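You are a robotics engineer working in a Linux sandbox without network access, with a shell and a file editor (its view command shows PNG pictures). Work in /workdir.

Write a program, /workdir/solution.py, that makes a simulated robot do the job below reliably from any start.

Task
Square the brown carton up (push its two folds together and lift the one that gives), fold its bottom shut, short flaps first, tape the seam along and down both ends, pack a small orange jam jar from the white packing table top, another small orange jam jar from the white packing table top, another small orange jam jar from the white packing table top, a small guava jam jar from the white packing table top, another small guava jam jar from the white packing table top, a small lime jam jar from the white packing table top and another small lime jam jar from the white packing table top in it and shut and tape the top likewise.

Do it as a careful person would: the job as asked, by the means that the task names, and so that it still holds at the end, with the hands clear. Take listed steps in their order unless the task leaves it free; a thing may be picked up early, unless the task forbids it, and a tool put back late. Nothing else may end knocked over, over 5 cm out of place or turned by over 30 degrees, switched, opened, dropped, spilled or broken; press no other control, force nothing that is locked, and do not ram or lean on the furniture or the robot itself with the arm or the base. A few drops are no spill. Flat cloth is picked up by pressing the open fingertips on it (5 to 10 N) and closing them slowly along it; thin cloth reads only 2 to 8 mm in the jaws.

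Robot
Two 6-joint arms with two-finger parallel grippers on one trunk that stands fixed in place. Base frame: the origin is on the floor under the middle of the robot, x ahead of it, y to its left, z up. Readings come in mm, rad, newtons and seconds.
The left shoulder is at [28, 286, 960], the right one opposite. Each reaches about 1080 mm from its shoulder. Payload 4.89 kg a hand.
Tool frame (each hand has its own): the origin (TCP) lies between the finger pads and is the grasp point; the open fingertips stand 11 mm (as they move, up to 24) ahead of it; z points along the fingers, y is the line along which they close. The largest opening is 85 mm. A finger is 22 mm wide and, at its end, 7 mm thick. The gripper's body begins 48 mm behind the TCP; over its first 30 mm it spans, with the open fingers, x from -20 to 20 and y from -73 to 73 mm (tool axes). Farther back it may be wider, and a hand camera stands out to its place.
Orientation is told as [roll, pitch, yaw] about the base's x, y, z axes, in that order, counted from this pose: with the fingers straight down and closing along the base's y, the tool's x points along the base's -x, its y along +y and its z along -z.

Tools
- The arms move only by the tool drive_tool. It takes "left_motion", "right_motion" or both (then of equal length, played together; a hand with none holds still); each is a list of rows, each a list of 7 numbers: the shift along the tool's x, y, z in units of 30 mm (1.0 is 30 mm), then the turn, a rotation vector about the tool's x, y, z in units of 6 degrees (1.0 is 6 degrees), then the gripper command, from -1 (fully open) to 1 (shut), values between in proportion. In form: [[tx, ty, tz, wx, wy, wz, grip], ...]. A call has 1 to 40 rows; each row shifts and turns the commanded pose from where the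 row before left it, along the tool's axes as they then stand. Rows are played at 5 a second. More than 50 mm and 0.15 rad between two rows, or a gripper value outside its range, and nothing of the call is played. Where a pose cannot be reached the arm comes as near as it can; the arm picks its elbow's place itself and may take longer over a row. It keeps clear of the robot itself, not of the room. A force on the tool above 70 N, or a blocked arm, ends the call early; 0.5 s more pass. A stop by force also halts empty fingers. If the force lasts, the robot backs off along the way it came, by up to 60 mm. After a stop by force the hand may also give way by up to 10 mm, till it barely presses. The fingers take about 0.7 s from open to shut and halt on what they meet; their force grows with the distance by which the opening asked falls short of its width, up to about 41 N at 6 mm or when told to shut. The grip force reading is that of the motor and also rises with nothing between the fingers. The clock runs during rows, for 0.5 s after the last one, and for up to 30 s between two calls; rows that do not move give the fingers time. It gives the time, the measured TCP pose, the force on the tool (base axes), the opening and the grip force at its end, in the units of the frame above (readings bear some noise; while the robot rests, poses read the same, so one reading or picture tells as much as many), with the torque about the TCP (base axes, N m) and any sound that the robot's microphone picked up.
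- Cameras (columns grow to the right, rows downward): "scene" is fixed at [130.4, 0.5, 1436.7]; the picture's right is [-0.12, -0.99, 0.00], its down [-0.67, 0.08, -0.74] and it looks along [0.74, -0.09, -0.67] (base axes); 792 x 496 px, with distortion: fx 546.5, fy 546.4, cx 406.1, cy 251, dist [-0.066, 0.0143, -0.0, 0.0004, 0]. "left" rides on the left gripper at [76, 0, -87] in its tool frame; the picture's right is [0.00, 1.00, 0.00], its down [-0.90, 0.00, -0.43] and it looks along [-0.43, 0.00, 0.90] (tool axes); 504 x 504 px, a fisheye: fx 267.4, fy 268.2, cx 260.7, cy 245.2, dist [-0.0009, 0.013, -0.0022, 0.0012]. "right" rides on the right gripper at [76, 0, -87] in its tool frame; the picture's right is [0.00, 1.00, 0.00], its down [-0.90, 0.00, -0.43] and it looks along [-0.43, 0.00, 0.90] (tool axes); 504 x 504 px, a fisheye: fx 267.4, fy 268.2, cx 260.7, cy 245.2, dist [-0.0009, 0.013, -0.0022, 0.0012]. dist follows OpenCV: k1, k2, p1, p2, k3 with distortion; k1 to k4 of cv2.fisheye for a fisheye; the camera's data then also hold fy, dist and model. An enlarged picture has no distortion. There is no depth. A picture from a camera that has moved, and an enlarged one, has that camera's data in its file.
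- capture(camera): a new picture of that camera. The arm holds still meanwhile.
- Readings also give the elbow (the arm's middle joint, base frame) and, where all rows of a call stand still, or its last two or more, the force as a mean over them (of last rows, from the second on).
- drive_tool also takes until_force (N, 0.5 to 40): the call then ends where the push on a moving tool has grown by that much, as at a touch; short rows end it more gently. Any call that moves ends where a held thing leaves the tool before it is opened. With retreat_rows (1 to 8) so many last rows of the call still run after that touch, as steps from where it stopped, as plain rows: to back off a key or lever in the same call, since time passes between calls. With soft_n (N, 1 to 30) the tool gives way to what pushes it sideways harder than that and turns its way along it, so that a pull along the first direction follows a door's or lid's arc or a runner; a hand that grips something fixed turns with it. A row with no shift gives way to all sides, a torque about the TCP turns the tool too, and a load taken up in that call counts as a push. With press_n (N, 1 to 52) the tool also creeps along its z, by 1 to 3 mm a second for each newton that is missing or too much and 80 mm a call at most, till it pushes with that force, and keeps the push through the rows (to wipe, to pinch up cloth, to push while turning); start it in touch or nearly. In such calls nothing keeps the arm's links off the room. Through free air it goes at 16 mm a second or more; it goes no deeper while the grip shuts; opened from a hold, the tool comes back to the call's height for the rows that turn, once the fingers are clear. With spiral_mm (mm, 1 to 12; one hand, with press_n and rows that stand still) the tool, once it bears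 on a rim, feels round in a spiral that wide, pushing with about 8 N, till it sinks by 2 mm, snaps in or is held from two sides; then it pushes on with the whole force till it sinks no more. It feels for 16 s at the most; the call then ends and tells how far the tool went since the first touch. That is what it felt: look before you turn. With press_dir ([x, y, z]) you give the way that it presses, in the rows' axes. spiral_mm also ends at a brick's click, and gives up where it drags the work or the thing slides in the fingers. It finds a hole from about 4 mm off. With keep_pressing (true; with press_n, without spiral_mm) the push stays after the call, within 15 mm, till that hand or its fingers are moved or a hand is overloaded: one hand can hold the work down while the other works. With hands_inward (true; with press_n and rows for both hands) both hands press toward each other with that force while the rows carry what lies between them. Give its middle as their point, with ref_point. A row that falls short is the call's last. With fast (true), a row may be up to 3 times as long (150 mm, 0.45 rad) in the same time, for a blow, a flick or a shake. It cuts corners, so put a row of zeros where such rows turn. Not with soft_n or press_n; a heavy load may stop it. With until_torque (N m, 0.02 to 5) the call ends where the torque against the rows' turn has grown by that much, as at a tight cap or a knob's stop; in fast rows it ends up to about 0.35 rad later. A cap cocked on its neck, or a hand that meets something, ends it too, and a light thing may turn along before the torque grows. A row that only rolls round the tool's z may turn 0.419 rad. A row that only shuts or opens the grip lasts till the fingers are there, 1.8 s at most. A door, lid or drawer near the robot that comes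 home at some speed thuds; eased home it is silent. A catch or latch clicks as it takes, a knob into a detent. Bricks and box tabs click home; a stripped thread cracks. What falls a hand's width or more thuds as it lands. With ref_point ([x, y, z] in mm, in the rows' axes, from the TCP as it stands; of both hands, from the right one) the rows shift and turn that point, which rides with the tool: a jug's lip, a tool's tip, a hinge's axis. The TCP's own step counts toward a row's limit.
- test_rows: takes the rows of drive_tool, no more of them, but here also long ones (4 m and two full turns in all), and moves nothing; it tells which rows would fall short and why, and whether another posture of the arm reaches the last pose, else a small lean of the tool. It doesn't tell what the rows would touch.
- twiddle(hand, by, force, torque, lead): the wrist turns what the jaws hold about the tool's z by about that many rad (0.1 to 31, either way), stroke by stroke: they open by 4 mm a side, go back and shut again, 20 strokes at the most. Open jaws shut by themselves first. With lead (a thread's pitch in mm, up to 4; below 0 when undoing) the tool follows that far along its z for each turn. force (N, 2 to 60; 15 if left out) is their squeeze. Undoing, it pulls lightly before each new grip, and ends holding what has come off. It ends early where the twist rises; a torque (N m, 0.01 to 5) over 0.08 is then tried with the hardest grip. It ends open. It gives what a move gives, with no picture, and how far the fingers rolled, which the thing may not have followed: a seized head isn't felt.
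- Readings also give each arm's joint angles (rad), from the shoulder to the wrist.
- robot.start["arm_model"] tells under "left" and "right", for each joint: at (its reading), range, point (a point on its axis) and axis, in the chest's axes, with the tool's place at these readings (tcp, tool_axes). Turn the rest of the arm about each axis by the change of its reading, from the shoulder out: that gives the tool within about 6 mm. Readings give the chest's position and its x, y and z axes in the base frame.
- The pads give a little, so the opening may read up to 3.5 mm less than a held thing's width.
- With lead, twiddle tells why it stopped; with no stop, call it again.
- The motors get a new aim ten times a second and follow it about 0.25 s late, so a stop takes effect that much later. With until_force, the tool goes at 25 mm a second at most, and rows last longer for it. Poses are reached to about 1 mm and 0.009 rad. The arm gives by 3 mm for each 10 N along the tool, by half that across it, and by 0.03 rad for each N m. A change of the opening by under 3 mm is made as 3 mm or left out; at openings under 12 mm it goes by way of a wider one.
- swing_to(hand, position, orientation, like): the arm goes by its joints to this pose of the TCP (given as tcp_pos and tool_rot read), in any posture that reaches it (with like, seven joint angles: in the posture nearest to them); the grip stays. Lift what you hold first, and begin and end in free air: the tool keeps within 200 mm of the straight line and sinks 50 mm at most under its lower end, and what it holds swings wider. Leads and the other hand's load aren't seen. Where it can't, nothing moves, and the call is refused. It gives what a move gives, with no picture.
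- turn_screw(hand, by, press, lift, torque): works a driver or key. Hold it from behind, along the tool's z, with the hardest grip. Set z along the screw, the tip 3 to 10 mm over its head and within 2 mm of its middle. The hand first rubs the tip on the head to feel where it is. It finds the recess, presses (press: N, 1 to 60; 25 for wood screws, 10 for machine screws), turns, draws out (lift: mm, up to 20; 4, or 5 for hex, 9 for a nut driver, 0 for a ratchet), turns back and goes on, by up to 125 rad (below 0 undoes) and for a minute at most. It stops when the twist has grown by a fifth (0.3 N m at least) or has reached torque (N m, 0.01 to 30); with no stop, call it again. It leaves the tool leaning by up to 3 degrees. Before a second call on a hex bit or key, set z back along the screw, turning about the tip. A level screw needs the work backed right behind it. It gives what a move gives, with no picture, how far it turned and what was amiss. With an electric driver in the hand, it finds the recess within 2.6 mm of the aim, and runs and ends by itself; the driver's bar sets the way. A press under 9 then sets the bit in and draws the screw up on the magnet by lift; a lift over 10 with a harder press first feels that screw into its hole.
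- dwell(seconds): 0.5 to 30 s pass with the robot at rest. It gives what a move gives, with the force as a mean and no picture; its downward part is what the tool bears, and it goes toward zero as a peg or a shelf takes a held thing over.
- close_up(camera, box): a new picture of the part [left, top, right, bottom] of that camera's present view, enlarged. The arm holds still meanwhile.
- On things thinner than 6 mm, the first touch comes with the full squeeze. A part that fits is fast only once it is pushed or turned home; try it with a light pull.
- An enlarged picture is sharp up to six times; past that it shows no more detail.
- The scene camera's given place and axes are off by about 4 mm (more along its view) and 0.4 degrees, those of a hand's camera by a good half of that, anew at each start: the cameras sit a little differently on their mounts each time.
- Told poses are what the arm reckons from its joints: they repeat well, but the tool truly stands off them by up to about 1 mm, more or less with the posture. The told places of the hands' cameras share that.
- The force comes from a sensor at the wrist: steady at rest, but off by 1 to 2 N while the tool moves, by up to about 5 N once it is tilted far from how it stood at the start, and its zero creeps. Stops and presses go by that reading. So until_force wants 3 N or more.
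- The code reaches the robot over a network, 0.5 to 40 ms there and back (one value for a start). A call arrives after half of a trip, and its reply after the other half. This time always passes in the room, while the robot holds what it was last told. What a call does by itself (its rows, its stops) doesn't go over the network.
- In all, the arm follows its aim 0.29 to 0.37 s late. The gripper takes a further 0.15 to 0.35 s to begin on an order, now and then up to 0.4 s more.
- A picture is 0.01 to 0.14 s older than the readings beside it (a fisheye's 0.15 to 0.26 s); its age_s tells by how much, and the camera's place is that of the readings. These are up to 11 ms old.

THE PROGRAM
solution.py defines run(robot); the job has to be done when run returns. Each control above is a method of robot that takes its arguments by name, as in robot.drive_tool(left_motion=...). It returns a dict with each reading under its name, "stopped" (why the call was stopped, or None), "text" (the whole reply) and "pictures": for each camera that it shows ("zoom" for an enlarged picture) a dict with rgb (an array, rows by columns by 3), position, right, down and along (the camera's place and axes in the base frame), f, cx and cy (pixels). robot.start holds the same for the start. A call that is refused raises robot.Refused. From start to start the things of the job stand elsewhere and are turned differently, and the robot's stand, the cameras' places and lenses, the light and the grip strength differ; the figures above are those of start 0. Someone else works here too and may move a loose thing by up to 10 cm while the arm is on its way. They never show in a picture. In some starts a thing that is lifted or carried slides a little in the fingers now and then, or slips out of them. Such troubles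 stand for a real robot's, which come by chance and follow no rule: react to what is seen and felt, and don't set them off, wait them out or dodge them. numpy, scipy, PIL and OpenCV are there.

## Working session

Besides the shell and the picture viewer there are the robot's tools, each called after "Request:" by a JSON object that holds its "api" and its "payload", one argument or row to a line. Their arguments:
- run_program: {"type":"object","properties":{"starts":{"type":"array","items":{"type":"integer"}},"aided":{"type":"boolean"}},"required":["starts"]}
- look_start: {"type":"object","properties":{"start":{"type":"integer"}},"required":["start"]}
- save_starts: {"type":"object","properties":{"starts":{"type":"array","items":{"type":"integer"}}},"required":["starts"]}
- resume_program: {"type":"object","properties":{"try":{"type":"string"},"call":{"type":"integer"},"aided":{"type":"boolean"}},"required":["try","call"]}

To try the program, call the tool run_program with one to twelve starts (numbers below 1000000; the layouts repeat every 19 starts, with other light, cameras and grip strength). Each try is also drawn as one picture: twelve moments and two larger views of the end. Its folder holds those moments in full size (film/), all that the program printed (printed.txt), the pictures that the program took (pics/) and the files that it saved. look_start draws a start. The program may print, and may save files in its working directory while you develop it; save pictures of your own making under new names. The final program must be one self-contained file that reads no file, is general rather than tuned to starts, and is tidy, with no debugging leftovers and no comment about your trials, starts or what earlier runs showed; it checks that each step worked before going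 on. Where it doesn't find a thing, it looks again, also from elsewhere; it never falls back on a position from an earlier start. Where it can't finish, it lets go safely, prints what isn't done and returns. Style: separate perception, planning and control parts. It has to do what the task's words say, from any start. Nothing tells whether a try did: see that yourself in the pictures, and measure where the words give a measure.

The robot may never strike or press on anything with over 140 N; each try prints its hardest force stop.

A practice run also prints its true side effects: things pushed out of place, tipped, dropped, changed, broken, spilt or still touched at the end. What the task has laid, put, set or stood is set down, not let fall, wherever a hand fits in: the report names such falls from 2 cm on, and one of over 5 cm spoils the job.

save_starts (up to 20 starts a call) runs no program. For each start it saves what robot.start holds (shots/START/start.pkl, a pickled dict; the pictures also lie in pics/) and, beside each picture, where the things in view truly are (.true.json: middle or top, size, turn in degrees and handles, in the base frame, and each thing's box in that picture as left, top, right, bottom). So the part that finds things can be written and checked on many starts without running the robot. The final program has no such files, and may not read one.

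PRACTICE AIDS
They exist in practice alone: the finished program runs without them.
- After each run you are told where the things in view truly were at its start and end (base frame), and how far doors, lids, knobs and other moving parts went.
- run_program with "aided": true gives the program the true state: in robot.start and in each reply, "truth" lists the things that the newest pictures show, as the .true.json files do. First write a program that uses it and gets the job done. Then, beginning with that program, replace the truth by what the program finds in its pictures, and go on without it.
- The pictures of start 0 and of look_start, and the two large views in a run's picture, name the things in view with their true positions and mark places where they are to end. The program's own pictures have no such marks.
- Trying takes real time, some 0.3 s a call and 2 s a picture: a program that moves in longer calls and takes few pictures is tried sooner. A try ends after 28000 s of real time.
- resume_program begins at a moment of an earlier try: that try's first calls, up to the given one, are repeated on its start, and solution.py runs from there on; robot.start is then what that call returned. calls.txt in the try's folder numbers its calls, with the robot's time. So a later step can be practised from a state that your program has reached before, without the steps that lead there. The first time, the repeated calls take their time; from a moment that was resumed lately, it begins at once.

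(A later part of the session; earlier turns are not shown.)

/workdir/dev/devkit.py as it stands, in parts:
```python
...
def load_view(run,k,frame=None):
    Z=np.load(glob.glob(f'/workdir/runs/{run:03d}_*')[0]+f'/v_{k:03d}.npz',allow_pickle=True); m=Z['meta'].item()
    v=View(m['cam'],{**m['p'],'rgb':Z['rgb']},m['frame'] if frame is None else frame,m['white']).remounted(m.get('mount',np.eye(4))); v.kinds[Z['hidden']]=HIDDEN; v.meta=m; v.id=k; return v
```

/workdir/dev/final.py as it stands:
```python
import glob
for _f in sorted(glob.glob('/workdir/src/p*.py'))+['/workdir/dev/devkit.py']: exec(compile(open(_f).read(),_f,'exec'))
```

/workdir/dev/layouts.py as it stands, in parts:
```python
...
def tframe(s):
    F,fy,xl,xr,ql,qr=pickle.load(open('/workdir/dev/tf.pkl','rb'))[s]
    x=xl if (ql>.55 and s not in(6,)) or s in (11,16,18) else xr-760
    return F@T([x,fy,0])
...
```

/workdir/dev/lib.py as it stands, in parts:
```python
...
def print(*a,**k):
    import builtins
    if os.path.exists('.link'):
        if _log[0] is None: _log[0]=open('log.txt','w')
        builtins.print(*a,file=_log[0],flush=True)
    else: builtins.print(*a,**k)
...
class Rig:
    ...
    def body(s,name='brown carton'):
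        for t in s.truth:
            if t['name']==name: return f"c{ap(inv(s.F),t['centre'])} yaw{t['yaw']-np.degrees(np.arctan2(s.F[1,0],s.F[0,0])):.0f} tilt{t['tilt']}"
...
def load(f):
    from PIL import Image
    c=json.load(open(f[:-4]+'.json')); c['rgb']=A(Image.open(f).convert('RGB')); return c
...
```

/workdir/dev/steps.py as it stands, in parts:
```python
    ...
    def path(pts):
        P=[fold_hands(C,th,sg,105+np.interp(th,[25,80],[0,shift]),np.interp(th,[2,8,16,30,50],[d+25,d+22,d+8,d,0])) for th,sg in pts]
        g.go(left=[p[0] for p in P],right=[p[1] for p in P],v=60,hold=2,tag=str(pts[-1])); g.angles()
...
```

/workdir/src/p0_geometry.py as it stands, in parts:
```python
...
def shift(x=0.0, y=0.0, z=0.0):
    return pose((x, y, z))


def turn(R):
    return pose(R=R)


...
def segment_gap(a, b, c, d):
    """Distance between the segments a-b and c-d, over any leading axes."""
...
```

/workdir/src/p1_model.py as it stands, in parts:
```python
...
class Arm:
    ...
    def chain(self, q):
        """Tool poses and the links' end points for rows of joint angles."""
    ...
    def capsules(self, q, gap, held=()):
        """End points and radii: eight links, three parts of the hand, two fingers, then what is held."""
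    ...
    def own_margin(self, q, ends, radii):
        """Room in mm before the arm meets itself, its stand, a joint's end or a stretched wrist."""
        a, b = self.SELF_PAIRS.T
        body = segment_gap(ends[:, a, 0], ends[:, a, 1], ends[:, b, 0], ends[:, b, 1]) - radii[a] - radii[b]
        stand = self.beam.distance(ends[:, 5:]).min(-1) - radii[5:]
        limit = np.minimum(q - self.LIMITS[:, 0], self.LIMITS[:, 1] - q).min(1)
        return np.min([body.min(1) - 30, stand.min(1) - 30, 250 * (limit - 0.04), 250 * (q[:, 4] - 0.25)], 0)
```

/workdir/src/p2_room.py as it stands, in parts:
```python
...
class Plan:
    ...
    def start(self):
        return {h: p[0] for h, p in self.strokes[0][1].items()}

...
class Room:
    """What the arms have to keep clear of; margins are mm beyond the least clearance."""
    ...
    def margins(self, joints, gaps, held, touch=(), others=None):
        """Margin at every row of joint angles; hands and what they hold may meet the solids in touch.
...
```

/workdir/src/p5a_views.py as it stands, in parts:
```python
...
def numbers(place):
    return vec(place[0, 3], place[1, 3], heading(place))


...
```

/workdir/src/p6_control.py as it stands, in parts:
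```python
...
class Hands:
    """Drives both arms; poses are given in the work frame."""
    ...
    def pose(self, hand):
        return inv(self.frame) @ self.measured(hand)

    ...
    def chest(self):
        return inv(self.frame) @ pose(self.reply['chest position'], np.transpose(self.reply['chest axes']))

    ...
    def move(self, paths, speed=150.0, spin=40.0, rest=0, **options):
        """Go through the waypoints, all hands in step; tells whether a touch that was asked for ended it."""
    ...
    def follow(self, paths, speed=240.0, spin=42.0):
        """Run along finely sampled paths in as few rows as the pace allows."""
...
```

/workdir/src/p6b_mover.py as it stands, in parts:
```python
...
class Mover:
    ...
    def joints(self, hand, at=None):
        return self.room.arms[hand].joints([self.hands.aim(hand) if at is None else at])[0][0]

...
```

Request:
{"api": "run_program", "payload": {
  "starts": [2,8,11,13,5,16],
  "aided": true
}}

```text
start 2: the program ran to its end; ended at 43 s after 14 calls; force stops 0; side effects: none; picture: runs/045_start2/film.png
truly, at the start (base frame, mm): small orange jam jar middle [714.0, -105.0, 766.0], turned -59.0 degrees; brown carton inside top [528.0, 88.0, 813.0], turned -44.0 degrees; small orange jam jar middle [812.0, -182.0, 766.0], turned -38.0 degrees; small orange jam jar middle [785.0, -59.0, 766.0], turned -37.0 degrees; small guava jam jar middle [817.0, 92.0, 766.0], turned -26.0 degrees; small guava jam jar middle [876.0, -95.0, 766.0], turned -53.0 degrees; small lime jam jar middle [866.0, 13.0, 766.0], turned -40.0 degrees; small lime jam jar middle [931.0, -44.0, 766.0], turned -34.0 degrees; brown carton left top flap middle [582.0, 193.0, 748.0], turned to 0.0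 degrees (shut 90.0, open 0.0); brown carton left wall middle [529.0, 139.0, 748.0], turned to 2.0 degrees (shut 90.0, open 0.0); brown carton front top flap middle [609.0, 171.0, 742.0], turned to 0.0 degrees (shut 90.0, open 0.0); brown carton left bottom flap middle [477.0, 86.0, 748.0], turned to 0.0 degrees (shut 90.0, open 0.0); red tape gun middle [457.0, 340.0, 769.0], turned 50.0 degrees; brown carton front bottom flap middle [499.0, 58.0, 742.0], turned to 0.0 degrees (shut 90.0, open 0.0); brown carton back wall middle [654.0, 17.0, 751.0], turned to 178.0 degrees (shut 90.0, open 0.0); brown carton back top flap middle [709.0, 73.0, 751.0], turned to 0.0 degrees (shut 90.0, open 0.0)
truly, at the end (base frame, mm): brown carton middle [554.0, 115.0, 742.0], turned -44.0 degrees; small orange jam jar middle [714.0, -105.0, 766.0], turned -59.0 degrees; brown carton inside top [528.0, 88.0, 813.0], turned -44.0 degrees; small orange jam jar middle [812.0, -182.0, 766.0], turned -38.0 degrees; small orange jam jar middle [785.0, -59.0, 766.0], turned -37.0 degrees; small guava jam jar middle [817.0, 92.0, 766.0], turned -26.0 degrees; small guava jam jar middle [876.0, -95.0, 766.0], turned -53.0 degrees; small lime jam jar middle [866.0, 13.0, 766.0], turned -40.0 degrees; small lime jam jar middle [931.0, -44.0, 766.0], turned -34.0 degrees; red tape gun middle [457.0, 340.0, 769.0], turned 50.0 degrees; brown carton left bottom flap middle [477.0, 86.0, 748.0], turned to 0.0 degrees (shut 90.0, open 0.0); brown carton left wall middle [529.0, 139.0, 748.0], turned to 2.0 degrees (shut 90.0, open 0.0); brown carton right top flap middle [732.0, 46.0, 744.0], turned to -0.0 degrees (shut 90.0, open 0.0); brown carton right wall middle [680.0, -8.0, 744.0],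 turned to 2.0 degrees (shut 90.0, open 0.0); ice pop mould middle [968.0, -190.0, 942.0], turned -41.0 degrees; brown carton back top flap middle [709.0, 73.0, 751.0], turned to 0.0 degrees (shut 90.0, open 0.0)
truly, parts that move: brown carton left top flap turns from 90 (shut) to 0 (open) degrees: 0 at the start, 0 to 0 on the way, 0 at the end; brown carton left wall turns from 90 (shut) to 0 (open) degrees: 2 at the start, 2 to 2 on the way, 2 at the end; brown carton front top flap turns from 90 (shut) to 0 (open) degrees: 0 at the start, 0 to 0 on the way, 0 at the end; brown carton left bottom flap turns from 90 (shut) to 0 (open) degrees: 0 at the start, 0 to 0 on the way, 0 at the end; brown carton front bottom flap turns from 90 (shut) to 0 (open) degrees: 0 at the start, 0 to 0 on the way, 0 at the end; brown carton back wall turns from 90 (shut) to 0 (open) degrees: 178 at the start, 178 to 178 on the way, 178 at the end; brown carton back top flap turns from 90 (shut) to 0 (open) degrees: 0 at the start, 0 to 0 on the way, 0 at the end; brown carton back bottom flap turns from 90 (shut) to 0 (open) degrees: 0 at the start, 0 to 0 on the way, 0 at the end

start 8: the program ran to its end; ended at 57 s after 16 calls; force stops 0; side effects: none; picture: runs/045_start8/film.png
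truly, at the start (base frame, mm): brown carton middle [390.0, -235.0, 742.0], turned -90.0 degrees; small orange jam jar middle [278.0, -543.0, 766.0], turned -101.0 degrees; brown carton inside top [353.0, -235.0, 813.0], turned -90.0 degrees; small orange jam jar middle [317.0, -618.0, 766.0], turned -90.0 degrees; small orange jam jar middle [356.0, -543.0, 766.0], turned -79.0 degrees; small guava jam jar middle [434.0, -543.0, 766.0], turned -90.0 degrees; small guava jam jar middle [395.0, -618.0, 766.0], turned -101.0 degrees; small lime jam jar middle [512.0, -543.0, 766.0], turned -101.0 degrees; small lime jam jar middle [473.0, -618.0, 766.0], turned -79.0 degrees; ice pop mould middle [400.0, -905.0, 942.0], turned -88.0 degrees; ice pop mould middle [400.0, -837.0, 942.0], turned -93.0 degrees; red tape gun middle [414.0, -33.0, 769.0], turned 5.0 degrees; ice pop mould middle [400.0, -769.0, 942.0], turned -86.0 degrees; brown carton left top flap middle [465.0, -200.0, 748.0], turned to 0.0 degrees (shut 90.0, open 0.0); ice pop mould middle [485.0, -871.0, 942.0], turned -83.0 degrees; ice pop stand middle [440.0, -1075.0, 921.0], turned -90.0 degrees
truly, at the end (base frame, mm): brown carton middle [390.0, -235.0, 742.0], turned -90.0 degrees; small orange jam jar middle [278.0, -543.0, 766.0], turned -101.0 degrees; brown carton inside top [353.0, -235.0, 813.0], turned -90.0 degrees; small orange jam jar middle [317.0, -618.0, 766.0], turned -90.0 degrees; small orange jam jar middle [356.0, -543.0, 766.0], turned -79.0 degrees; small guava jam jar middle [434.0, -543.0, 766.0], turned -90.0 degrees; small guava jam jar middle [395.0, -618.0, 766.0], turned -101.0 degrees; small lime jam jar middle [512.0, -543.0, 766.0], turned -101.0 degrees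; small lime jam jar middle [473.0, -618.0, 766.0], turned -79.0 degrees; red tape gun middle [414.0, -33.0, 769.0], turned 5.0 degrees; brown carton left bottom flap middle [315.0, -200.0, 748.0], turned to 0.0 degrees (shut 90.0, open 0.0); brown carton left wall middle [390.0, -200.0, 748.0], turned to 2.0 degrees (shut 90.0, open 0.0); brown carton front bottom flap middle [311.0, -235.0, 742.0], turned to 0.0 degrees (shut 90.0, open 0.0); brown carton left top flap middle [465.0, -200.0, 748.0], turned to 0.0 degrees (shut 90.0, open 0.0); brown carton front top flap middle [469.0, -235.0, 742.0], turned to 0.0 degrees (shut 90.0, open 0.0); brown carton back bottom flap middle [311.0, -375.0, 751.0], turned to 0.0 degrees (shut 90.0, open 0.0)
truly, parts that move: brown carton left top flap turns from 90 (shut) to 0 (open) degrees: 0 at the start, 0 to 0 on the way, 0 at the end; brown carton left wall turns from 90 (shut) to 0 (open) degrees: 2 at the start, 2 to 2 on the way, 2 at the end; brown carton left bottom flap turns from 90 (shut) to 0 (open) degrees: 0 at the start, 0 to 0 on the way, 0 at the end; brown carton front top flap turns from 90 (shut) to 0 (open) degrees: 0 at the start, 0 to 0 on the way, 0 at the end; brown carton right bottom flap turns from 90 (shut) to 0 (open) degrees: -0 at the start, -0 to -0 on the way, -0 at the end; brown carton back bottom flap turns from 90 (shut) to 0 (open) degrees: 0 at the start, 0 to 0 on the way, 0 at the end; brown carton back wall turns from 90 (shut) to 0 (open) degrees: 178 at the start, 178 to 178 on the way, 178 at the end; brown carton front bottom flap turns from 90 (shut) to 0 (open) degrees: 0 at the start, 0 to 0 on the way, 0 at the end

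start 11: the program ran to its end; ended at 48 s after 14 calls; force stops 0; side effects: pops mould red tipped; pops mould yellow tipped; pops mould green tipped; pops mould blue tipped; pops mould pink tipped; pops mould green was pushed out of place; picture: runs/045_start11/film.png
truly, at the start (base frame, mm): small orange jam jar middle [700.0, -124.0, 766.0], turned -35.0 degrees; brown carton inside top [462.0, 27.0, 813.0], turned -49.0 degrees; small orange jam jar middle [644.0, -193.0, 766.0], turned -29.0 degrees; small orange jam jar middle [719.0, -217.0, 766.0], turned -62.0 degrees; small guava jam jar middle [790.0, -165.0, 766.0], turned -61.0 degrees; small guava jam jar middle [766.0, -68.0, 766.0], turned -67.0 degrees; small lime jam jar middle [868.0, -77.0, 766.0], turned -35.0 degrees; small lime jam jar middle [817.0, -22.0, 766.0], turned -56.0 degrees; brown carton left top flap middle [524.0, 127.0, 748.0], turned to 0.0 degrees (shut 90.0, open 0.0); brown carton front top flap middle [550.0, 103.0, 742.0], turned to 0.0 degrees (shut 90.0, open 0.0); brown carton left wall middle [467.0, 78.0, 748.0], turned to 2.0 degrees (shut 90.0, open 0.0); carton leaflet middle [802.0, 194.0, 873.0], turned -44.0 degrees; brown carton back top flap middle [641.0, -4.0, 751.0], turned to 0.0 degrees (shut 90.0, open 0.0); ice pop mould middle [897.0, -261.0, 942.0], turned -41.0 degrees; brown carton back wall middle [581.0, -55.0, 751.0], turned to 178.0 degrees (shut 90.0, open 0.0); brown carton left bottom flap middle [410.0, 29.0, 748.0], turned to 0.0 degrees (shut 90.0, open 0.0)
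truly, at the end (base frame, mm): small orange jam jar middle [700.0, -124.0, 766.0], turned -35.0 degrees; brown carton inside top [462.0, 27.0, 813.0], turned -49.0 degrees; small orange jam jar middle [644.0, -193.0, 766.0], turned -29.0 degrees; small orange jam jar middle [719.0, -217.0, 766.0], turned -62.0 degrees; small guava jam jar middle [790.0, -165.0, 766.0], turned -61.0 degrees; small guava jam jar middle [766.0, -68.0, 766.0], turned -67.0 degrees; small lime jam jar middle [868.0, -78.0, 766.0], turned -35.0 degrees; small lime jam jar middle [814.0, -22.0, 766.0], turned -55.0 degrees; ice pop mould middle [1070.0, -302.0, 912.0], turned 125.0 degrees; ice pop mould middle [1015.0, -199.0, 921.0], turned -100.0 degrees; ice pop mould middle [928.0, -199.0, 912.0], turned -59.0 degrees; ice pop mould middle [826.0, -248.0, 912.0], turned -18.0 degrees; brown carton right wall middle [604.0, -82.0, 744.0], turned to 2.0 degrees (shut 90.0, open 0.0); juice glass middle [1188.0, -156.0, 945.0], turned 135.0 degrees; brown carton right bottom flap middle [547.0, -130.0, 744.0], turned to -0.0 degrees (shut 90.0, open 0.0); brown carton right top flap middle [661.0, -33.0, 744.0], turned to -0.0 degrees (shut 90.0, open 0.0)
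truly, parts that move: brown carton left top flap turns from 90 (shut) to 0 (open) degrees: 0 at the start, 0 to 0 on the way, 0 at the end; brown carton front top flap turns from 90 (shut) to 0 (open) degrees: 0 at the start, 0 to 0 on the way, 0 at the end; brown carton left wall turns from 90 (shut) to 0 (open) degrees: 2 at the start, 2 to 2 on the way, 2 at the end; brown carton back top flap turns from 90 (shut) to 0 (open) degrees: 0 at the start, 0 to 0 on the way, 0 at the end; brown carton back wall turns from 90 (shut) to 0 (open) degrees: 178 at the start, 178 to 178 on the way, 178 at the end; brown carton left bottom flap turns from 90 (shut) to 0 (open) degrees: 0 at the start, 0 to 0 on the way, 0 at the end; brown carton right wall turns from 90 (shut) to 0 (open) degrees: 2 at the start, 2 to 2 on the way, 2 at the end; brown carton right top flap turns from 90 (shut) to 0 (open) degrees: -0 at the start, -0 to -0 on the way, -0 at the end

start 13: the program ran to its end; ended at 53 s after 16 calls; force stops 0; side effects: none; picture: runs/045_start13/film.png
truly, at the start (base frame, mm): brown carton middle [390.0, -285.0, 742.0], turned -90.0 degrees; small orange jam jar middle [278.0, -593.0, 766.0], turned -101.0 degrees; brown carton inside top [353.0, -285.0, 813.0], turned -90.0 degrees; small orange jam jar middle [317.0, -668.0, 766.0], turned -90.0 degrees; small orange jam jar middle [356.0, -593.0, 766.0], turned -79.0 degrees; small guava jam jar middle [395.0, -668.0, 766.0], turned -101.0 degrees; small guava jam jar middle [434.0, -593.0, 766.0], turned -90.0 degrees; small lime jam jar middle [512.0, -593.0, 766.0], turned -101.0 degrees; small lime jam jar middle [473.0, -668.0, 766.0], turned -79.0 degrees;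 ice pop mould middle [400.0, -955.0, 942.0], turned -88.0 degrees; ice pop mould middle [400.0, -887.0, 942.0], turned -93.0 degrees; ice pop mould middle [400.0, -819.0, 942.0], turned -86.0 degrees; ice pop mould middle [485.0, -921.0, 942.0], turned -83.0 degrees; ice pop mould middle [485.0, -853.0, 942.0], turned -96.0 degrees; red tape gun middle [414.0, -83.0, 769.0], turned 5.0 degrees; ice pop stand middle [440.0, -1125.0, 921.0], turned -90.0 degrees
truly, at the end (base frame, mm): brown carton middle [390.0, -285.0, 742.0], turned -90.0 degrees; small orange jam jar middle [278.0, -593.0, 766.0], turned -101.0 degrees; brown carton inside top [353.0, -285.0, 813.0], turned -90.0 degrees; small orange jam jar middle [317.0, -668.0, 766.0], turned -90.0 degrees; small orange jam jar middle [356.0, -593.0, 766.0], turned -79.0 degrees; small guava jam jar middle [395.0, -668.0, 766.0], turned -101.0 degrees; small guava jam jar middle [434.0, -593.0, 766.0], turned -90.0 degrees; small lime jam jar middle [512.0, -593.0, 766.0], turned -101.0 degrees; small lime jam jar middle [473.0, -668.0, 766.0], turned -79.0 degrees; red tape gun middle [414.0, -83.0, 769.0], turned 5.0 degrees; brown carton left bottom flap middle [315.0, -250.0, 748.0], turned to 0.0 degrees (shut 90.0, open 0.0); brown carton left wall middle [390.0, -250.0, 748.0], turned to 2.0 degrees (shut 90.0, open 0.0); brown carton front bottom flap middle [311.0, -285.0, 742.0], turned to 0.0 degrees (shut 90.0, open 0.0); brown carton left top flap middle [465.0, -250.0, 748.0], turned to 0.0 degrees (shut 90.0, open 0.0); brown carton front top flap middle [469.0, -285.0, 742.0], turned to 0.0 degrees (shut 90.0, open 0.0); brown carton back bottom flap middle [311.0, -425.0, 751.0], turned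 to 0.0 degrees (shut 90.0, open 0.0)
truly, parts that move: brown carton left top flap turns from 90 (shut) to 0 (open) degrees: 0 at the start, 0 to 0 on the way, 0 at the end; brown carton left wall turns from 90 (shut) to 0 (open) degrees: 2 at the start, 2 to 2 on the way, 2 at the end; brown carton front top flap turns from 90 (shut) to 0 (open) degrees: 0 at the start, 0 to 0 on the way, 0 at the end; brown carton left bottom flap turns from 90 (shut) to 0 (open) degrees: 0 at the start, 0 to 0 on the way, 0 at the end; brown carton right bottom flap turns from 90 (shut) to 0 (open) degrees: -0 at the start, -0 to -0 on the way, -0 at the end; brown carton back bottom flap turns from 90 (shut) to 0 (open) degrees: 0 at the start, 0 to 0 on the way, 0 at the end; brown carton back wall turns from 90 (shut) to 0 (open) degrees: 178 at the start, 178 to 178 on the way, 178 at the end; brown carton front bottom flap turns from 90 (shut) to 0 (open) degrees: 0 at the start, 0 to 0 on the way, 0 at the end

start 5: the program ran to its end; ended at 42 s after 14 calls; force stops 0; side effects: none; picture: runs/045_start5/film.png
truly, at the start (base frame, mm): brown carton middle [585.0, 152.0, 742.0], turned -22.0 degrees; small orange jam jar middle [807.0, -137.0, 766.0], turned -57.0 degrees; brown carton inside top [571.0, 118.0, 813.0], turned -22.0 degrees; small orange jam jar middle [673.0, -82.0, 766.0], turned -61.0 degrees; small orange jam jar middle [776.0, -71.0, 766.0], turned -47.0 degrees; small guava jam jar middle [834.0, -14.0, 766.0], turned -49.0 degrees; small guava jam jar middle [858.0, -87.0, 766.0], turned -56.0 degrees; small lime jam jar middle [964.0, -6.0, 766.0], turned -32.0 degrees; small lime jam jar middle [878.0,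 40.0, 766.0], turned -64.0 degrees; carton leaflet middle [891.0, 279.0, 873.0], turned -42.0 degrees; brown carton front top flap middle [614.0, 225.0, 742.0], turned to 0.0 degrees (shut 90.0, open 0.0); brown carton left top flap middle [580.0, 235.0, 748.0], turned to 0.0 degrees (shut 90.0, open 0.0); ice pop mould middle [968.0, -190.0, 942.0], turned -41.0 degrees; brown carton back top flap middle [744.0, 173.0, 751.0], turned to 0.0 degrees (shut 90.0, open 0.0); brown carton left wall middle [552.0, 165.0, 748.0], turned to 2.0 degrees (shut 90.0, open 0.0); red tape gun middle [444.0, 323.0, 769.0], turned 51.0 degrees
truly, at the end (base frame, mm): brown carton middle [585.0, 152.0, 742.0], turned -22.0 degrees; small orange jam jar middle [807.0, -137.0, 766.0], turned -57.0 degrees; brown carton inside top [571.0, 118.0, 813.0], turned -22.0 degrees; small orange jam jar middle [673.0, -82.0, 766.0], turned -61.0 degrees; small orange jam jar middle [776.0, -71.0, 766.0], turned -47.0 degrees; small guava jam jar middle [834.0, -14.0, 766.0], turned -49.0 degrees; small guava jam jar middle [858.0, -87.0, 766.0], turned -56.0 degrees; small lime jam jar middle [964.0, -6.0, 766.0], turned -32.0 degrees; small lime jam jar middle [878.0, 40.0, 766.0], turned -64.0 degrees; red tape gun middle [444.0, 323.0, 769.0], turned 51.0 degrees; brown carton left wall middle [552.0, 165.0, 748.0], turned to 2.0 degrees (shut 90.0, open 0.0); brown carton left top flap middle [580.0, 235.0, 748.0], turned to 0.0 degrees (shut 90.0, open 0.0); brown carton back bottom flap middle [686.0, 27.0, 751.0], turned to 0.0 degrees (shut 90.0, open 0.0); brown carton left bottom flap middle [525.0, 96.0, 748.0], turned to 0.0 degrees (shut 90.0, open 0.0); ice pop mould middle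 [968.0, -190.0, 942.0], turned -41.0 degrees; brown carton back wall middle [715.0, 100.0, 751.0], turned to 178.0 degrees (shut 90.0, open 0.0)
truly, parts that move: brown carton front top flap turns from 90 (shut) to 0 (open) degrees: 0 at the start, 0 to 0 on the way, 0 at the end; brown carton left top flap turns from 90 (shut) to 0 (open) degrees: 0 at the start, 0 to 0 on the way, 0 at the end; brown carton back top flap turns from 90 (shut) to 0 (open) degrees: 0 at the start, 0 to 0 on the way, 0 at the end; brown carton left wall turns from 90 (shut) to 0 (open) degrees: 2 at the start, 2 to 2 on the way, 2 at the end; brown carton back bottom flap turns from 90 (shut) to 0 (open) degrees: 0 at the start, 0 to 0 on the way, 0 at the end; brown carton front bottom flap turns from 90 (shut) to 0 (open) degrees: 0 at the start, 0 to 0 on the way, 0 at the end; brown carton left bottom flap turns from 90 (shut) to 0 (open) degrees: 0 at the start, 0 to 0 on the way, 0 at the end; brown carton back wall turns from 90 (shut) to 0 (open) degrees: 178 at the start, 178 to 178 on the way, 178 at the end

start 16: the program ran to its end; ended at 15 s after 9 calls; force stops 0; side effects: none; picture: runs/045_start16/film.png
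truly, at the start (base frame, mm): brown carton middle [462.0, -244.0, 742.0], turned -99.0 degrees; small orange jam jar middle [406.0, -520.0, 766.0], turned -75.0 degrees; brown carton inside top [426.0, -238.0, 813.0], turned -99.0 degrees; small orange jam jar middle [322.0, -505.0, 766.0], turned -94.0 degrees; small orange jam jar middle [324.0, -619.0, 766.0], turned -74.0 degrees; small guava jam jar middle [491.0, -521.0, 766.0], turned -81.0 degrees; small guava jam jar middle [408.0, -627.0, 766.0], turned -122.0 degrees; small lime jam jar middle [521.0, -614.0, 766.0], turned -78.0 degrees; small lime jam jar middle [557.0, -542.0, 766.0], turned -95.0 degrees; ice pop mould middle [450.0, -769.0, 942.0], turned -86.0 degrees; red tape gun middle [478.0, -30.0, 769.0], turned 6.0 degrees; ice pop mould middle [535.0, -803.0, 942.0], turned -96.0 degrees; ice pop mould middle [450.0, -837.0, 942.0], turned -93.0 degrees; brown carton left top flap middle [542.0, -221.0, 748.0], turned to 0.0 degrees (shut 90.0, open 0.0); brown carton left wall middle [468.0, -209.0, 748.0], turned to 2.0 degrees (shut 90.0, open 0.0); brown carton front top flap middle [540.0, -256.0, 742.0], turned to 0.0 degrees (shut 90.0, open 0.0)
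truly, at the end (base frame, mm): brown carton middle [462.0, -244.0, 742.0], turned -99.0 degrees; small orange jam jar middle [406.0, -520.0, 766.0], turned -75.0 degrees; brown carton inside top [426.0, -238.0, 813.0], turned -99.0 degrees; small orange jam jar middle [322.0, -505.0, 766.0], turned -94.0 degrees; small orange jam jar middle [324.0, -619.0, 766.0], turned -74.0 degrees; small guava jam jar middle [491.0, -521.0, 766.0], turned -81.0 degrees; small guava jam jar middle [408.0, -627.0, 766.0], turned -122.0 degrees; small lime jam jar middle [521.0, -614.0, 766.0], turned -78.0 degrees; small lime jam jar middle [557.0, -542.0, 766.0], turned -95.0 degrees; red tape gun middle [478.0, -30.0, 769.0], turned 6.0 degrees; brown carton right bottom flap middle [361.0, -406.0, 744.0], turned to -0.0 degrees (shut 90.0, open 0.0); brown carton left bottom flap middle [394.0, -198.0, 748.0], turned to 0.0 degrees (shut 90.0, open 0.0); brown carton back bottom flap middle [363.0, -370.0, 751.0], turned to 0.0 degrees (shut 90.0, open 0.0); brown carton right wall middle [435.0, -417.0, 744.0], turned to 2.0 degrees (shut 90.0, open 0.0); brown carton left wall middle [468.0, -209.0, 748.0], turned to 2.0 degrees (shut 90.0, open 0.0); brown carton back wall middle [441.0, -382.0, 751.0], turned to 178.0 degrees (shut 90.0, open 0.0)
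truly, parts that move: brown carton left top flap turns from 90 (shut) to 0 (open) degrees: 0 at the start, 0 to 0 on the way, 0 at the end; brown carton left wall turns from 90 (shut) to 0 (open) degrees: 2 at the start, 2 to 2 on the way, 2 at the end; brown carton front top flap turns from 90 (shut) to 0 (open) degrees: 0 at the start, 0 to 0 on the way, 0 at the end; brown carton left bottom flap turns from 90 (shut) to 0 (open) degrees: 0 at the start, 0 to 0 on the way, 0 at the end; brown carton front bottom flap turns from 90 (shut) to 0 (open) degrees: 0 at the start, 0 to 0 on the way, 0 at the end; brown carton right bottom flap turns from 90 (shut) to 0 (open) degrees: -0 at the start, -0 to -0 on the way, -0 at the end; brown carton back bottom flap turns from 90 (shut) to 0 (open) degrees: 0 at the start, 0 to 0 on the way, 0 at the end; brown carton right wall turns from 90 (shut) to 0 (open) degrees: 2 at the start, 2 to 2 on the way, 2 at the end
```

```bash
cd /workdir; for d in $(ls -d runs/* | tail -6); do echo $d; grep -v '^\[' $d/log.txt | tail -6 | cut -c1-220; done
```

```text
runs/045_start11
   survey ['table', 'leaflet', 'carton', 'gun', 'jars'] frame [ 607.6 -308.1  728.3] -9.0 leaflet [366.7 343.4  -4.6] flat [297.6 176.2  -0.7] err [365.  -10.2  95.2] max 496.7 bw=178 lw=2 rw=2 gun None
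   plan feel the table l reach 31
   survey ['table', 'leaflet', 'carton', 'gun', 'jars'] frame [ 613.  -301.1  740.9] -9.6 leaflet [271.4 330.7  -9.2] flat [300.2 180.6  -0.1] err [373.4   3.4  85.8] max 501.2 bw=178 lw=2 rw=2 gun None
   mounts left [-1.1 -0.3 -1. ] [8. 2. 1.] right [-0.5  0.  -1.2] [ 4. -4. -9.] scene [ 0.1  0.3 -0.3] [-11.   1.   2.]
   survey ['table', 'leaflet', 'carton', 'gun', 'jars'] frame [ 618.2 -299.7  740.9] -9.3 leaflet [256.5 302.9 -17. ] flat [492.2 278.1 -39.4] err [ 423.4    3.1 -393.5] max 677.0 bw=178 lw=2 rw=2 gun None
== END 1 @call 13
runs/045_start13
   jars v8 0->6 seen l4 g2 l4 g3 o2 o3
   survey ['jars'] frame [212.   11.  739.7] -89.9 leaflet [376.4 391.5  -0.4] flat [295.5 179.5  -0.3] err [-0.7 -2.7 -1.7] max 5.3 bw=178 lw=2 gun [ 1.2 -3.3 -0.3]
   mounts left [ 2.  -1.1 -7.1] [-23.   9. -10.] right [ 2.2  1.4 -0.5] [ 23.   7. -19.] scene [-0.4  0.4 -3.5] [  7. -12. -22.]
   jars v8 0->7 seen l0 o1 l1 g0 g1 o1 o1
   survey [] frame [211.   14.7 739.7] -90.1 leaflet [379.9 395.3   0.3] flat [298.6 178.4   0.1] err [-1.  -0.6  0.9] max 1.5 bw=178 lw=2 gun [-0.8 -1.1 -0.5]
== END 1 @call 15
runs/045_start16
   survey ['jars'] frame [259.3  64.3 731.1] -89.9 leaflet [430.9 345.8   1. ] flat [308.9 201.2  -8.8] err [ 0.5 -8.5  1.2] max 9.2 lw=2 gun [ 0.5 -1.  -1.2]
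   jars v4 0->7 seen o2 o3 g1 o1 l2 l2 g11
   survey [] frame [261.5  64.4 733.1] -90.0 leaflet [427.7 347.7   0.6] flat [308.9 201.4  -8.9] err [ 0.6 -6.3 -0.6] max 7.2 lw=2 gun [ 1.1 -2.1 -0.2]
   jars v6 0->7 seen o2 g2 o2 l2 l2 g1 o2
   survey [] frame [259.7  63.3 733.8] -89.8 leaflet [433.1 351.1   1.7] flat [307.7 201.7  -9. ] err [-0.2 -5.5 -0.3] max 6.5 bw=178 lw=2 rw=2 gun [ 0.8 -2.3 -0.3]
TROUBLE a pose was out of reach ['           ~~~~~~~~~~^^^^^^^^^^^^^^^^^^^^^^^^^^^^^^^^^^^^^^^^^^^^^^^^^^^^^^^^^^^^^', '    try: return Hands.drive(s,*a,**k)', '  File "/workdir/src/p6_control.py", line 99, in drive']
runs/045_start2
   jars v8 0->7 seen g2 l2 l2 o2 o3 g2 o3
   survey [] frame [244.  264.1 739.6] -45.1 leaflet [398.5 349.5   0.3] flat [325.7 113.4   0.8] err [ 0.9 -0.2  1. ] max 1.9 bw=178 lw=2 rw=2 gun [-0.9 -0.7  0.2]
   mounts left [ 1.9 -0.3 -2.8] [-30.  13.  -6.] right [ 1.4  0.6 -0.3] [  4. -16.  -6.] scene [ 0.7  0.1 -0. ] [-9. 15. 11.]
   jars v8 0->7 seen o3 o2 g2 g2 l2 l2 o3
   survey [] frame [244.2 263.7 739.6] -45.0 leaflet [397.6 351.7   0.4] flat [325.9 113.    0.8] err [ 1.3 -0.4  0.7] max 2.0 bw=178 lw=2 rw=2 gun [-0.1  0.5 -0.3]
== END 1 @call 13
runs/045_start5
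   jars v8 0->5 seen g5 l4 l2 g1 o6
   survey ['jars'] frame [246.9 275.8 740.1] -45.7 leaflet [454.3 367.4   4. ] flat [325.5 154.6  23.7] err [ 0.5 -1.3  1.1] max 3.1 bw=178 lw=2 gun [ 1.6 -4.  -1.3]
   mounts left [ 0.7 -0.8 -5.6] [-12.  28.  -1.] right [1.1 4.2 0.4] [-13.  18. -31.] scene [-1.   0.7 -3.7] [-25.  -8.  33.]
   jars v8 0->7 seen l1 l2 g1 g1 o1 o1 o2
   survey [] frame [244.  267.9 740.1] -44.9 leaflet [453.9 372.2   4. ] flat [322.  158.8  23.2] err [-1.1 -0.5 -0.7] max 1.8 bw=178 lw=2 gun [ 0.7 -1.1 -0.7]
== END 1 @call 13
runs/045_start8
   jars v8 0->7 seen o3 g5 o2 l6 g4 o4 l1
   survey [] frame [208.7  65.2 739.7] -89.8 leaflet [381.  396.8   0.1] flat [302.2 180.1   0.1] err [ 1.5 -0.9  0.3] max 2.1 bw=178 lw=2 gun [-1.7 -0.  -0.4]
   mounts left [1.4 0.  1.4] [12. -7. 41.] right [ 0.8  3.2 -2.5] [ 5. -1. 28.] scene [-0.4  0.3 -4.5] [ 5. 22. 15.]
   jars v8 0->7 seen o2 g2 l3 o2 g2 o2 l2
   survey [] frame [211.   66.  739.7] -90.2 leaflet [381.1 394.8   0.1] flat [299.1 178.    0.1] err [-1.5 -0.6  1.9] max 2.7 bw=178 lw=2 gun [-0.7  0.7 -0.6]
== END 1 @call 15
```

```bash
cd /workdir && head -8 runs/045_start11/log.txt | cut -c1-200; grep '^\[' runs/045_start16/log.txt | cut -c1-260; cat dev/t_start.py dev/t_table.py; python3 - <<'E'
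import sys; sys.path.insert(0,'/workdir/dev')
from final import *
for s in range(19):
    F=LY.tframe(s); S=pickle.load(open(f'shots/{s}/start.pkl','rb')); print(s,numbers(F@shift(380,300)),'L',np.array(S['left_tcp_pos']),'R',np.array(S['right_tcp_pos']),np.round(S['pictures']['scene']['along'],2)*100, np.array(S['chest position']))
E
```

```text
== 0 find the things @call 0 t=0
   jars v2 0->5 seen g360 g345 l424 l423 l23
   survey ['table', 'leaflet', 'gun', 'jars'] frame [ 589.2 -322.8  727.8] -6.5 leaflet [288.7 387.  -16.2] flat [292.5  36.  -39.1] err [453.6 -13.5 -24.9] max 541.5 bw=178 lw=2 gun None
[1]  L 241,274,246 f-1,0,1 g85 R 469,36,229 f-12,-0,57 g85 
   jars v4 0->2 seen l4 o311
   survey ['table', 'leaflet', 'gun', 'jars'] frame [ 588.5 -310.6  731.6] -8.3 leaflet [267.9 354.7 -16.7] flat [323.5  73.8 -34. ] err [456.   -8.3 -46.7] max 544.2 bw=178 lw=2 gun None
[4]  L 7,235,219 f-1,1,0 g85 R 338,144,215 f-0,-0,7 g84 
   jars v6 0->1 seen l4
[1]  L 117,216,219 f-0,1,-1 g85 R 615,129,287 f0,-0,-1 g85 
[4]  L 98,119,246 f-1,1,-1 g85 R 566,40,254 f0,0,-1 g85 
[7]  L 105,124,239 f-1,0,-1 g85 R 566,46,252 f-0,-0,-1 g85 right hand OOR: row 3 (row 3: the arm would meet the robot's body; short by 3.0 mm and 0.122 rad)
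import sys,time; sys.path.insert(0,'/workdir/dev')
from final import *
P=builtins.print
def start_views(s,F):
    S=pickle.load(open(f'/workdir/shots/{s}/start.pkl','rb')); H=Hands(type('R',(),dict(start=S))); H.frame=F; room=Room(H.chest()); V={}
    for cam,p in S['pictures'].items():
        v=V[cam]=View(p,F,white_tint(p))
        for h in HANDS:
            A=room.arms[h]; e,r=A.capsules(A.joints([H.pose(h)])[0],85)
            if h==cam: v.hide(e[0,[8,11,12]],r[[8,11,12]]+4)
            else: v.hide(e[0],r+8)
    return V
PAL=np.uint8([(0,0,90),(255,255,255),(140,100,50),(255,140,0),(255,0,0),(0,200,0),(90,90,90)])
def err(a,b): return f'({np.linalg.norm(a[:2,3]-b[:2,3]):.1f},{wrap(heading(a)-heading(b)):.1f})'
if __name__=='__main__':
  for s in map(int,sys.argv[1:]):
    F,room,gun,flat,jars=truth_room(s); t=time.time(); B=shift(z=750)
    T,q=find_table(list(start_views(s,B).values())); T=B@T; o=f'{s} table{(inv(F)@T)[:3,3]} {heading(T)-heading(F):.1f} q{q:.2f} [{time.time()-t:.0f}]'
    V=start_views(s,F); VV=list(V.values()); L=[t for t in LY.things(s) if t['name']=='carton leaflet']
    l,q=find_leaflet(VV); o+=f' leaf{(inv(inv(F)@pose((*L[0]["centre"][:2],740),rz(L[0]["yaw"]))@shift(0,-96.5))@l)[:2,3] if L else numbers(l)} q{q:.2f}'
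    c,q=find_carton(VV,Carton(pose((300,180,0)),None,2),(1.5,1,1,1,1),(150,130,45)); o+=f' carton{err(c.place,flat)} c{c.corner:.1f} q{q:.2f}'
    g,q=find_gun(VV,pose((150,200,0),rz(90)),(150,150,90)); o+=f' gun{err(g,gun)} q{q:.2f}'
    J=find_jars(VV,(400,20),(745,420),lambda p:1); o+=f' jars {len(J)} '+' '.join(f'{min(np.linalg.norm(p-j) for kk,j in jars if kk==k):.0f}/{q:.1f}' for k,p,q in J)
    P(o,f'[{time.time()-t:.0f}]',flush=True)
import sys,time; sys.path.insert(0,'/workdir/dev')
from final import *
P=builtins.print
def start_views(s,F):
    S=pickle.load(open(f'/workdir/shots/{s}/start.pkl','rb')); H=Hands(type('R',(),dict(start=S))); H.frame=F; room=Room(H.chest()); V={}
    for cam,p in S['pictures'].items():
        v=V[cam]=View(p,F,white_tint(p))
        for h in HANDS:
            A=room.arms[h]; e,r=A.capsules(A.joints([H.pose(h)])[0],85)
            if h==cam: v.hide(e[0,[8,11,12]],r[[8,11,12]]+4)
            else: v.hide(e[0],r+8)
    return V
PAL=np.uint8([(0,0,90),(255,255,255),(140,100,50),(255,140,0),(255,0,0),(0,200,0),(90,90,90)])
def err(a,b): return f'({np.linalg.norm(a[:2,3]-b[:2,3]):.1f},{wrap(heading(a)-heading(b)):.1f})'
if __name__=='__main__':
  for s in map(int,sys.argv[1:]):
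    F,room,gun,flat,jars=truth_room(s); t=time.time(); B=shift(z=750)
    B=B@search_table(list(start_views(s,B).values())); T,q=fit_table(list(start_views(s,B).values()),20); T=B@T; o=f'{s} table{(inv(F)@T)[:3,3]} {heading(T)-heading(F):.1f} q{q:.2f} [{time.time()-t:.0f}]'
    P(o); continue
    V=start_views(s,F); VV=list(V.values()); L=[t for t in LY.things(s) if t['name']=='carton leaflet']
    l,q=find_leaflet(VV); o+=f' leaf{(inv(inv(F)@pose((*L[0]["centre"][:2],740),rz(L[0]["yaw"]))@shift(0,-96.5))@l)[:2,3] if L else numbers(l)} q{q:.2f}'
    c,q=find_carton(VV,Carton(pose((300,180,0)),None,2),(1.5,1,1,1,1),(150,130,45)); o+=f' carton{err(c.place,flat)} c{c.corner:.1f} q{q:.2f}'
    g,q=find_gun(VV,pose((150,200,0),rz(90)),(150,150,90)); o+=f' gun{err(g,gun)} q{q:.2f}'
    J=find_jars(VV,(400,20),(745,420),lambda p:1); o+=f' jars {len(J)} '+' '.join(f'{min(np.linalg.norm(p-j) for kk,j in jars if kk==k):.0f}/{q:.1f}' for k,p,q in J)
    P(o,f'[{time.time()-t:.0f}]',flush=True)
0 [826.6 167.9 -45. ] L [ 575.5  160.3 1040.8] R [ 671.7 -316.   980.3] [ 74.  -9. -67.] [  0.2   0.1 960.1]
1 [731.9 -10.3 -45. ] L [623.4  46.6 996. ] R [ 484.7 -386.9 1020.4] [ -4.  57. -82.] [ -0.1   0.  960. ]
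2 [720.6 208.  -45. ] L [ 525.4  195.6 1036.2] R [ 569.2 -309.6 1014.7] [-11.  57. -82.] [  0.1  -0.1 960. ]
3 [767.7 238.6 -45. ] L [ 677.9  438.6 1016.6] R [ 671.5 -224.7 1027. ] [ 60.   2. -80.] [  0.   -0.1 960.1]
4 [763.9 172.2 -45. ] L [ 714.2  304.5 1019. ] R [ 515.1 -221.  1041.4] [ -3.  58. -81.] [ -0.2  -0.  960.1]
5 [731.9 204.6 -45. ] L [ 683.7  314.4 1042.3] R [ 670.4 -236.6 1061. ] [ 59.  -9. -80.] [  0.   0. 960.]
6 [799.8 149.1 -45. ] L [ 711.9  320.1 1008.7] R [ 549.7 -336.8 1080.5] [-20.  77. -60.] [  0.1   0.1 960. ]
7 [728.2 282.4 -45. ] L [ 648.7  354.4 1074.2] R [ 679.  -260.5 1059.9] [ 84. -13. -53.] [  0.1   0.1 959.9]
8 [ 507. -310.  -90.] L [559.2 -27.9 977.3] R [ 207.7 -914.  1051.9] [ 37. -56. -75.] [ -0.    0.1 960. ]
9 [641.3 144.8 -45. ] L [ 602.1  142.2 1068. ] R [ 566.1 -371.1 1058.9] [ 74. -24. -63.] [ -0.2   0.  960.2]
10 [684.7 255.4 -45. ] L [ 654.9  376.8 1016.5] R [ 591.5 -178.  1011. ] [ 57. -14. -81.] [  0.1   0.2 959.9]
11 [637.  147.4 -45. ] L [581.  138.9 986.9] R [ 631.2 -322.5 1040.6] [-15.  74. -65.] [  0.1   0.2 960.1]
12 [765.1 104.8 -45. ] L [ 619.8  203.1 1057.9] R [ 596.7 -337.9  976.9] [ 73.  -7. -67.] [  0.1   0.1 960. ]
13 [ 504. -363.  -90.] L [621.2  -1.  989.8] R [ 207.  -923.7  994.4] [ 33. -54. -77.] [ -0.    0.  959.8]
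14 [732.7 118.1 -45. ] L [ 547.3  122.  1078.2] R [ 629.5 -346.2  986.3] [-32.  66. -68.] [  0.1   0.1 960. ]
15 [649.7 216.8 -45. ] L [ 703.1  328.2 1012.3] R [ 705.4 -380.2 1000.1] [ 52. -13. -84.] [ -0.1  -0.2 960. ]
16 [ 564.5 -299.8  -90. ] L [553.8 -86.9 973.7] R [ 457.7 -615.8 1056.4] [ 46.  67. -58.] [ -0.2   0.  959.9]
17 [786.9 213.6 -45. ] L [620.6 258.  972.2] R [ 525.9 -193.3 1033.1] [ 86.  -1. -51.] [ -0.   -0.1 959.9]
18 [ 511.3 -316.2  -90. ] L [ 559.6  -31.  1081.6] R [ 208.1 -915.9 1081. ] [ 39. -64. -66.] [ -0.   0. 960.]
```

```bash
cd /workdir && ls runs/045_start16 runs/045_start16/pics | head -40; python3 - <<'E'
import sys; sys.path.insert(0,'/workdir/dev')
from final import *
for k in (5,7):
    v=load_view(45,k) if 0 else None
    Z=np.load(f'runs/045_start16/v_{k:03d}.npz',allow_pickle=True); m=Z['meta'].item(); room=Room(inv(m['frame'])@shift(z=960)); A=room.arms['right']
    M=m['tools']['right']
    for roll in (0,-8,-16,8,16):
        q,b=A.joints([M@turn(rz(roll))]); e,r=A.capsules(q,85)
        a,bb=A.SELF_PAIRS.T; body=(segment_gap(e[:,a,0],e[:,a,1],e[:,bb,0],e[:,bb,1])-r[a]-r[bb])[0]
        print(k,roll,np.round(q[0],2).tolist(),A.own_margin(q,e,r),A.SELF_PAIRS[body.argmin()],body.min().round())
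    q,b=A.joints([M]); e,r=A.capsules(q,85); e2,r2=room.arms['left'].capsules(room.arms['left'].joints([m['tools']['left']])[0],85)
    D=segment_gap(e[0,:,None,0],e[0,:,None,1],e[0,None,:,0],e[0,None,:,1])-r[:,None]-r; print(np.round(D[8:,:8]))
    print('pair',(segment_gap(e[0,:,None,0],e[0,:,None,1],e2[0,None,:,0],e2[0,None,:,1])-r[:,None]-r2).min())
E
```

```text
runs/045_start16:
calls.txt
film
film.png
log.txt
pics
printed.txt
solution.py
v_000.npz
v_001.npz
v_002.npz
v_003.npz
v_004.npz
v_005.npz
v_006.npz
v_007.npz

runs/045_start16/pics:
000_left.json
000_left.png
000_right.json
000_right.png
000_scene.json
000_scene.png
003_left.json
003_left.png
004_right.json
004_right.png
007_left.json
007_left.png
008_right.json
008_right.png
010_scene.json
010_scene.png
011_zoom.json
011_zoom.png
5 0 [-1.28, -0.95, 2.5, 1.55, 1.26, 0.8] [19.3] [12  1] 49.0
5 -8 [-1.28, -0.95, 2.5, 1.55, 1.26, 0.66] [23.] [12  1] 53.0
5 -16 [-1.28, -0.95, 2.5, 1.55, 1.26, 0.52] [27.5] [12  1] 58.0
5 8 [-1.28, -0.95, 2.5, 1.55, 1.26, 0.94] [16.7] [12  1] 47.0
5 16 [-1.28, -0.95, 2.5, 1.55, 1.26, 1.08] [15.3] [12  1] 45.0
[[123.  53.  62. 409. 180. 130. 116.  -5.]
 [192. 104. 118. 380. 177.  93.  75. -18.]
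 [173. 122. 131. 458. 175. 128.  82. -18.]
 [229. 136. 149. 492. 265. 195. 157.  44.]
 [136.  49.  61. 431. 214. 165. 155.  44.]]
pair 138.51399381844186
7 0 [-1.26, -0.95, 2.51, 1.59, 1.25, 0.54] [32.6] [8 1] 63.0
7 -8 [-1.26, -0.95, 2.51, 1.59, 1.25, 0.4] [37.5] [8 1] 67.0
7 -16 [-1.26, -0.95, 2.51, 1.59, 1.25, 0.26] [40.] [9 1] 70.0
7 8 [-1.26, -0.95, 2.51, 1.59, 1.25, 0.68] [28.4] [8 1] 58.0
7 16 [-1.26, -0.95, 2.51, 1.59, 1.25, 0.82] [25.1] [12  1] 55.0
[[126.  63.  71. 423. 181. 135. 116.  -5.]
 [183.  87. 101. 369. 171.  89.  74. -18.]
 [186. 132. 142. 467. 182. 132.  82. -18.]
 [234. 137. 151. 488. 265. 191. 157.  44.]
 [140.  63.  74. 446. 215. 170. 156.  44.]]
pair 145.44688968123543
```

```bash
cd /workdir && cat > solution.py <<'E'
import sys; sys.path.insert(0,'/workdir/dev')
from final import *
def run(robot):
    g=Hands(robot); room=Room(g.chest()); rng=np.random.default_rng(1); out=[]
    def goto(Q):
        g.follow({h:room.arms[h].chain(np.linspace(room.arms[h].joints([g.aim(h)])[0][0],q,30))[0] for h,q in Q.items()})
    g.move({h:shift(z=120)@g.aim(h) for h in HANDS})
    goto({h:vec(0.0,-0.1,1.7,1.6,1.57,0) for h in HANDS})
    n=0
    while n<260:
        pair=n>=170; h=HANDS[n%2]; paths={}
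        if not pair:
            A=room.arms[h]; q0=A.joints([g.aim(h)])[0][0]
            q1=vec(rng.uniform(-1.6,1.4),rng.uniform(-1.3,0.6),rng.uniform(2.1,2.8),rng.uniform(0.4,3.2),rng.uniform(0.5,2.5),rng.uniform(-2.8,2.8))
            Q={h:np.linspace(q0,q1,41)}
        else:
            Q={}; c=vec(rng.uniform(350,650),rng.uniform(-350,300),rng.uniform(850,1050))
            for h in HANDS:
                A=room.arms[h]; q0=A.joints([g.aim(h)])[0][0]
                M=pose(c+rng.normal(size=3)*45,rz(rng.uniform(0,360))@ry(rng.uniform(0,60))@rz(rng.uniform(0,360))@DOWN); q,b=A.joints([M])
                Q[h]=np.linspace(q0,q[0],41)
        m=room.margins(Q,dict.fromkeys(HANDS,85),{})
        lim=min(np.minimum(q-Arm.LIMITS[:,0],Arm.LIMITS[:,1]-q).min() for q in Q.values())
        if m.min()>-25 or lim<0.06 or min(q[:,4].min() for q in Q.values())<0.3: continue
        a=max(int(np.argmax(m<70))-1,0); b=int(np.argmax(m<-25)); s=np.r_[np.linspace(0,a,9)[:-1],np.linspace(a,min(b+2,40),33)]/40
        Q={h:q[0]+s[:,None]*(q[-1]-q[0]) for h,q in Q.items()}; P={h:room.arms[h].chain(q)[0] for h,q in Q.items()}
        try: t=robot.test_rows(**{h+'_motion':[g.row(h,inv(p[i])@p[i+1]) for i in range(40)] for h,p in P.items()})['text']
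        except robot.Refused as e: t='REFUSED '+str(e)
        out.append((Q,t)); n+=1
    pickle.dump(out,open('tests.pkl','wb'))
E
```

```text
(no output)
```

Request:
{"api": "run_program", "payload": {
  "starts": [5],
  "aided": true
}}

```text
start 5: the program ran to its end; ended at 14 s after 262 calls; force stops 0; side effects: none; picture: runs/046_start5/film.png
truly, at the start (base frame, mm): brown carton middle [585.0, 152.0, 742.0], turned -22.0 degrees; small orange jam jar middle [807.0, -137.0, 766.0], turned -57.0 degrees; brown carton inside top [571.0, 118.0, 813.0], turned -22.0 degrees; small orange jam jar middle [673.0, -82.0, 766.0], turned -61.0 degrees; small orange jam jar middle [776.0, -71.0, 766.0], turned -47.0 degrees; small guava jam jar middle [834.0, -14.0, 766.0], turned -49.0 degrees; small guava jam jar middle [858.0, -87.0, 766.0], turned -56.0 degrees; small lime jam jar middle [964.0, -6.0, 766.0], turned -32.0 degrees; small lime jam jar middle [878.0, 40.0, 766.0], turned -64.0 degrees; carton leaflet middle [891.0, 279.0, 873.0], turned -42.0 degrees; brown carton front top flap middle [614.0, 225.0, 742.0], turned to 0.0 degrees (shut 90.0, open 0.0); brown carton left top flap middle [580.0, 235.0, 748.0], turned to 0.0 degrees (shut 90.0, open 0.0); ice pop mould middle [968.0, -190.0, 942.0], turned -41.0 degrees; brown carton back top flap middle [744.0, 173.0, 751.0], turned to 0.0 degrees (shut 90.0, open 0.0); brown carton left wall middle [552.0, 165.0, 748.0], turned to 2.0 degrees (shut 90.0, open 0.0); red tape gun middle [444.0, 323.0, 769.0], turned 51.0 degrees
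truly, at the end (base frame, mm): brown carton middle [585.0, 152.0, 742.0], turned -22.0 degrees; small orange jam jar middle [807.0, -137.0, 766.0], turned -57.0 degrees; brown carton inside top [571.0, 118.0, 813.0], turned -22.0 degrees; small orange jam jar middle [673.0, -82.0, 766.0], turned -61.0 degrees; small orange jam jar middle [776.0, -71.0, 766.0], turned -47.0 degrees; small guava jam jar middle [834.0, -14.0, 766.0], turned -49.0 degrees; small guava jam jar middle [858.0, -87.0, 766.0], turned -56.0 degrees; small lime jam jar middle [964.0, -6.0, 766.0], turned -32.0 degrees; small lime jam jar middle [878.0, 40.0, 766.0], turned -64.0 degrees; red tape gun middle [444.0, 323.0, 769.0], turned 51.0 degrees; brown carton left top flap middle [580.0, 235.0, 748.0], turned to 0.0 degrees (shut 90.0, open 0.0); brown carton left wall middle [552.0, 165.0, 748.0], turned to 2.0 degrees (shut 90.0, open 0.0); brown carton front top flap middle [614.0, 225.0, 742.0], turned to 0.0 degrees (shut 90.0, open 0.0); brown carton left bottom flap middle [525.0, 96.0, 748.0], turned to 0.0 degrees (shut 90.0, open 0.0); brown carton front bottom flap middle [556.0, 79.0, 742.0], turned to 0.0 degrees (shut 90.0, open 0.0)
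truly, parts that move: brown carton front top flap turns from 90 (shut) to 0 (open) degrees: 0 at the start, 0 to 0 on the way, 0 at the end; brown carton left top flap turns from 90 (shut) to 0 (open) degrees: 0 at the start, 0 to 0 on the way, 0 at the end; brown carton back top flap turns from 90 (shut) to 0 (open) degrees: 0 at the start, 0 to 0 on the way, 0 at the end; brown carton left wall turns from 90 (shut) to 0 (open) degrees: 2 at the start, 2 to 2 on the way, 2 at the end; brown carton left bottom flap turns from 90 (shut) to 0 (open) degrees: 0 at the start, 0 to 0 on the way, 0 at the end; brown carton front bottom flap turns from 90 (shut) to 0 (open) degrees: 0 at the start, 0 to 0 on the way, 0 at the end
```

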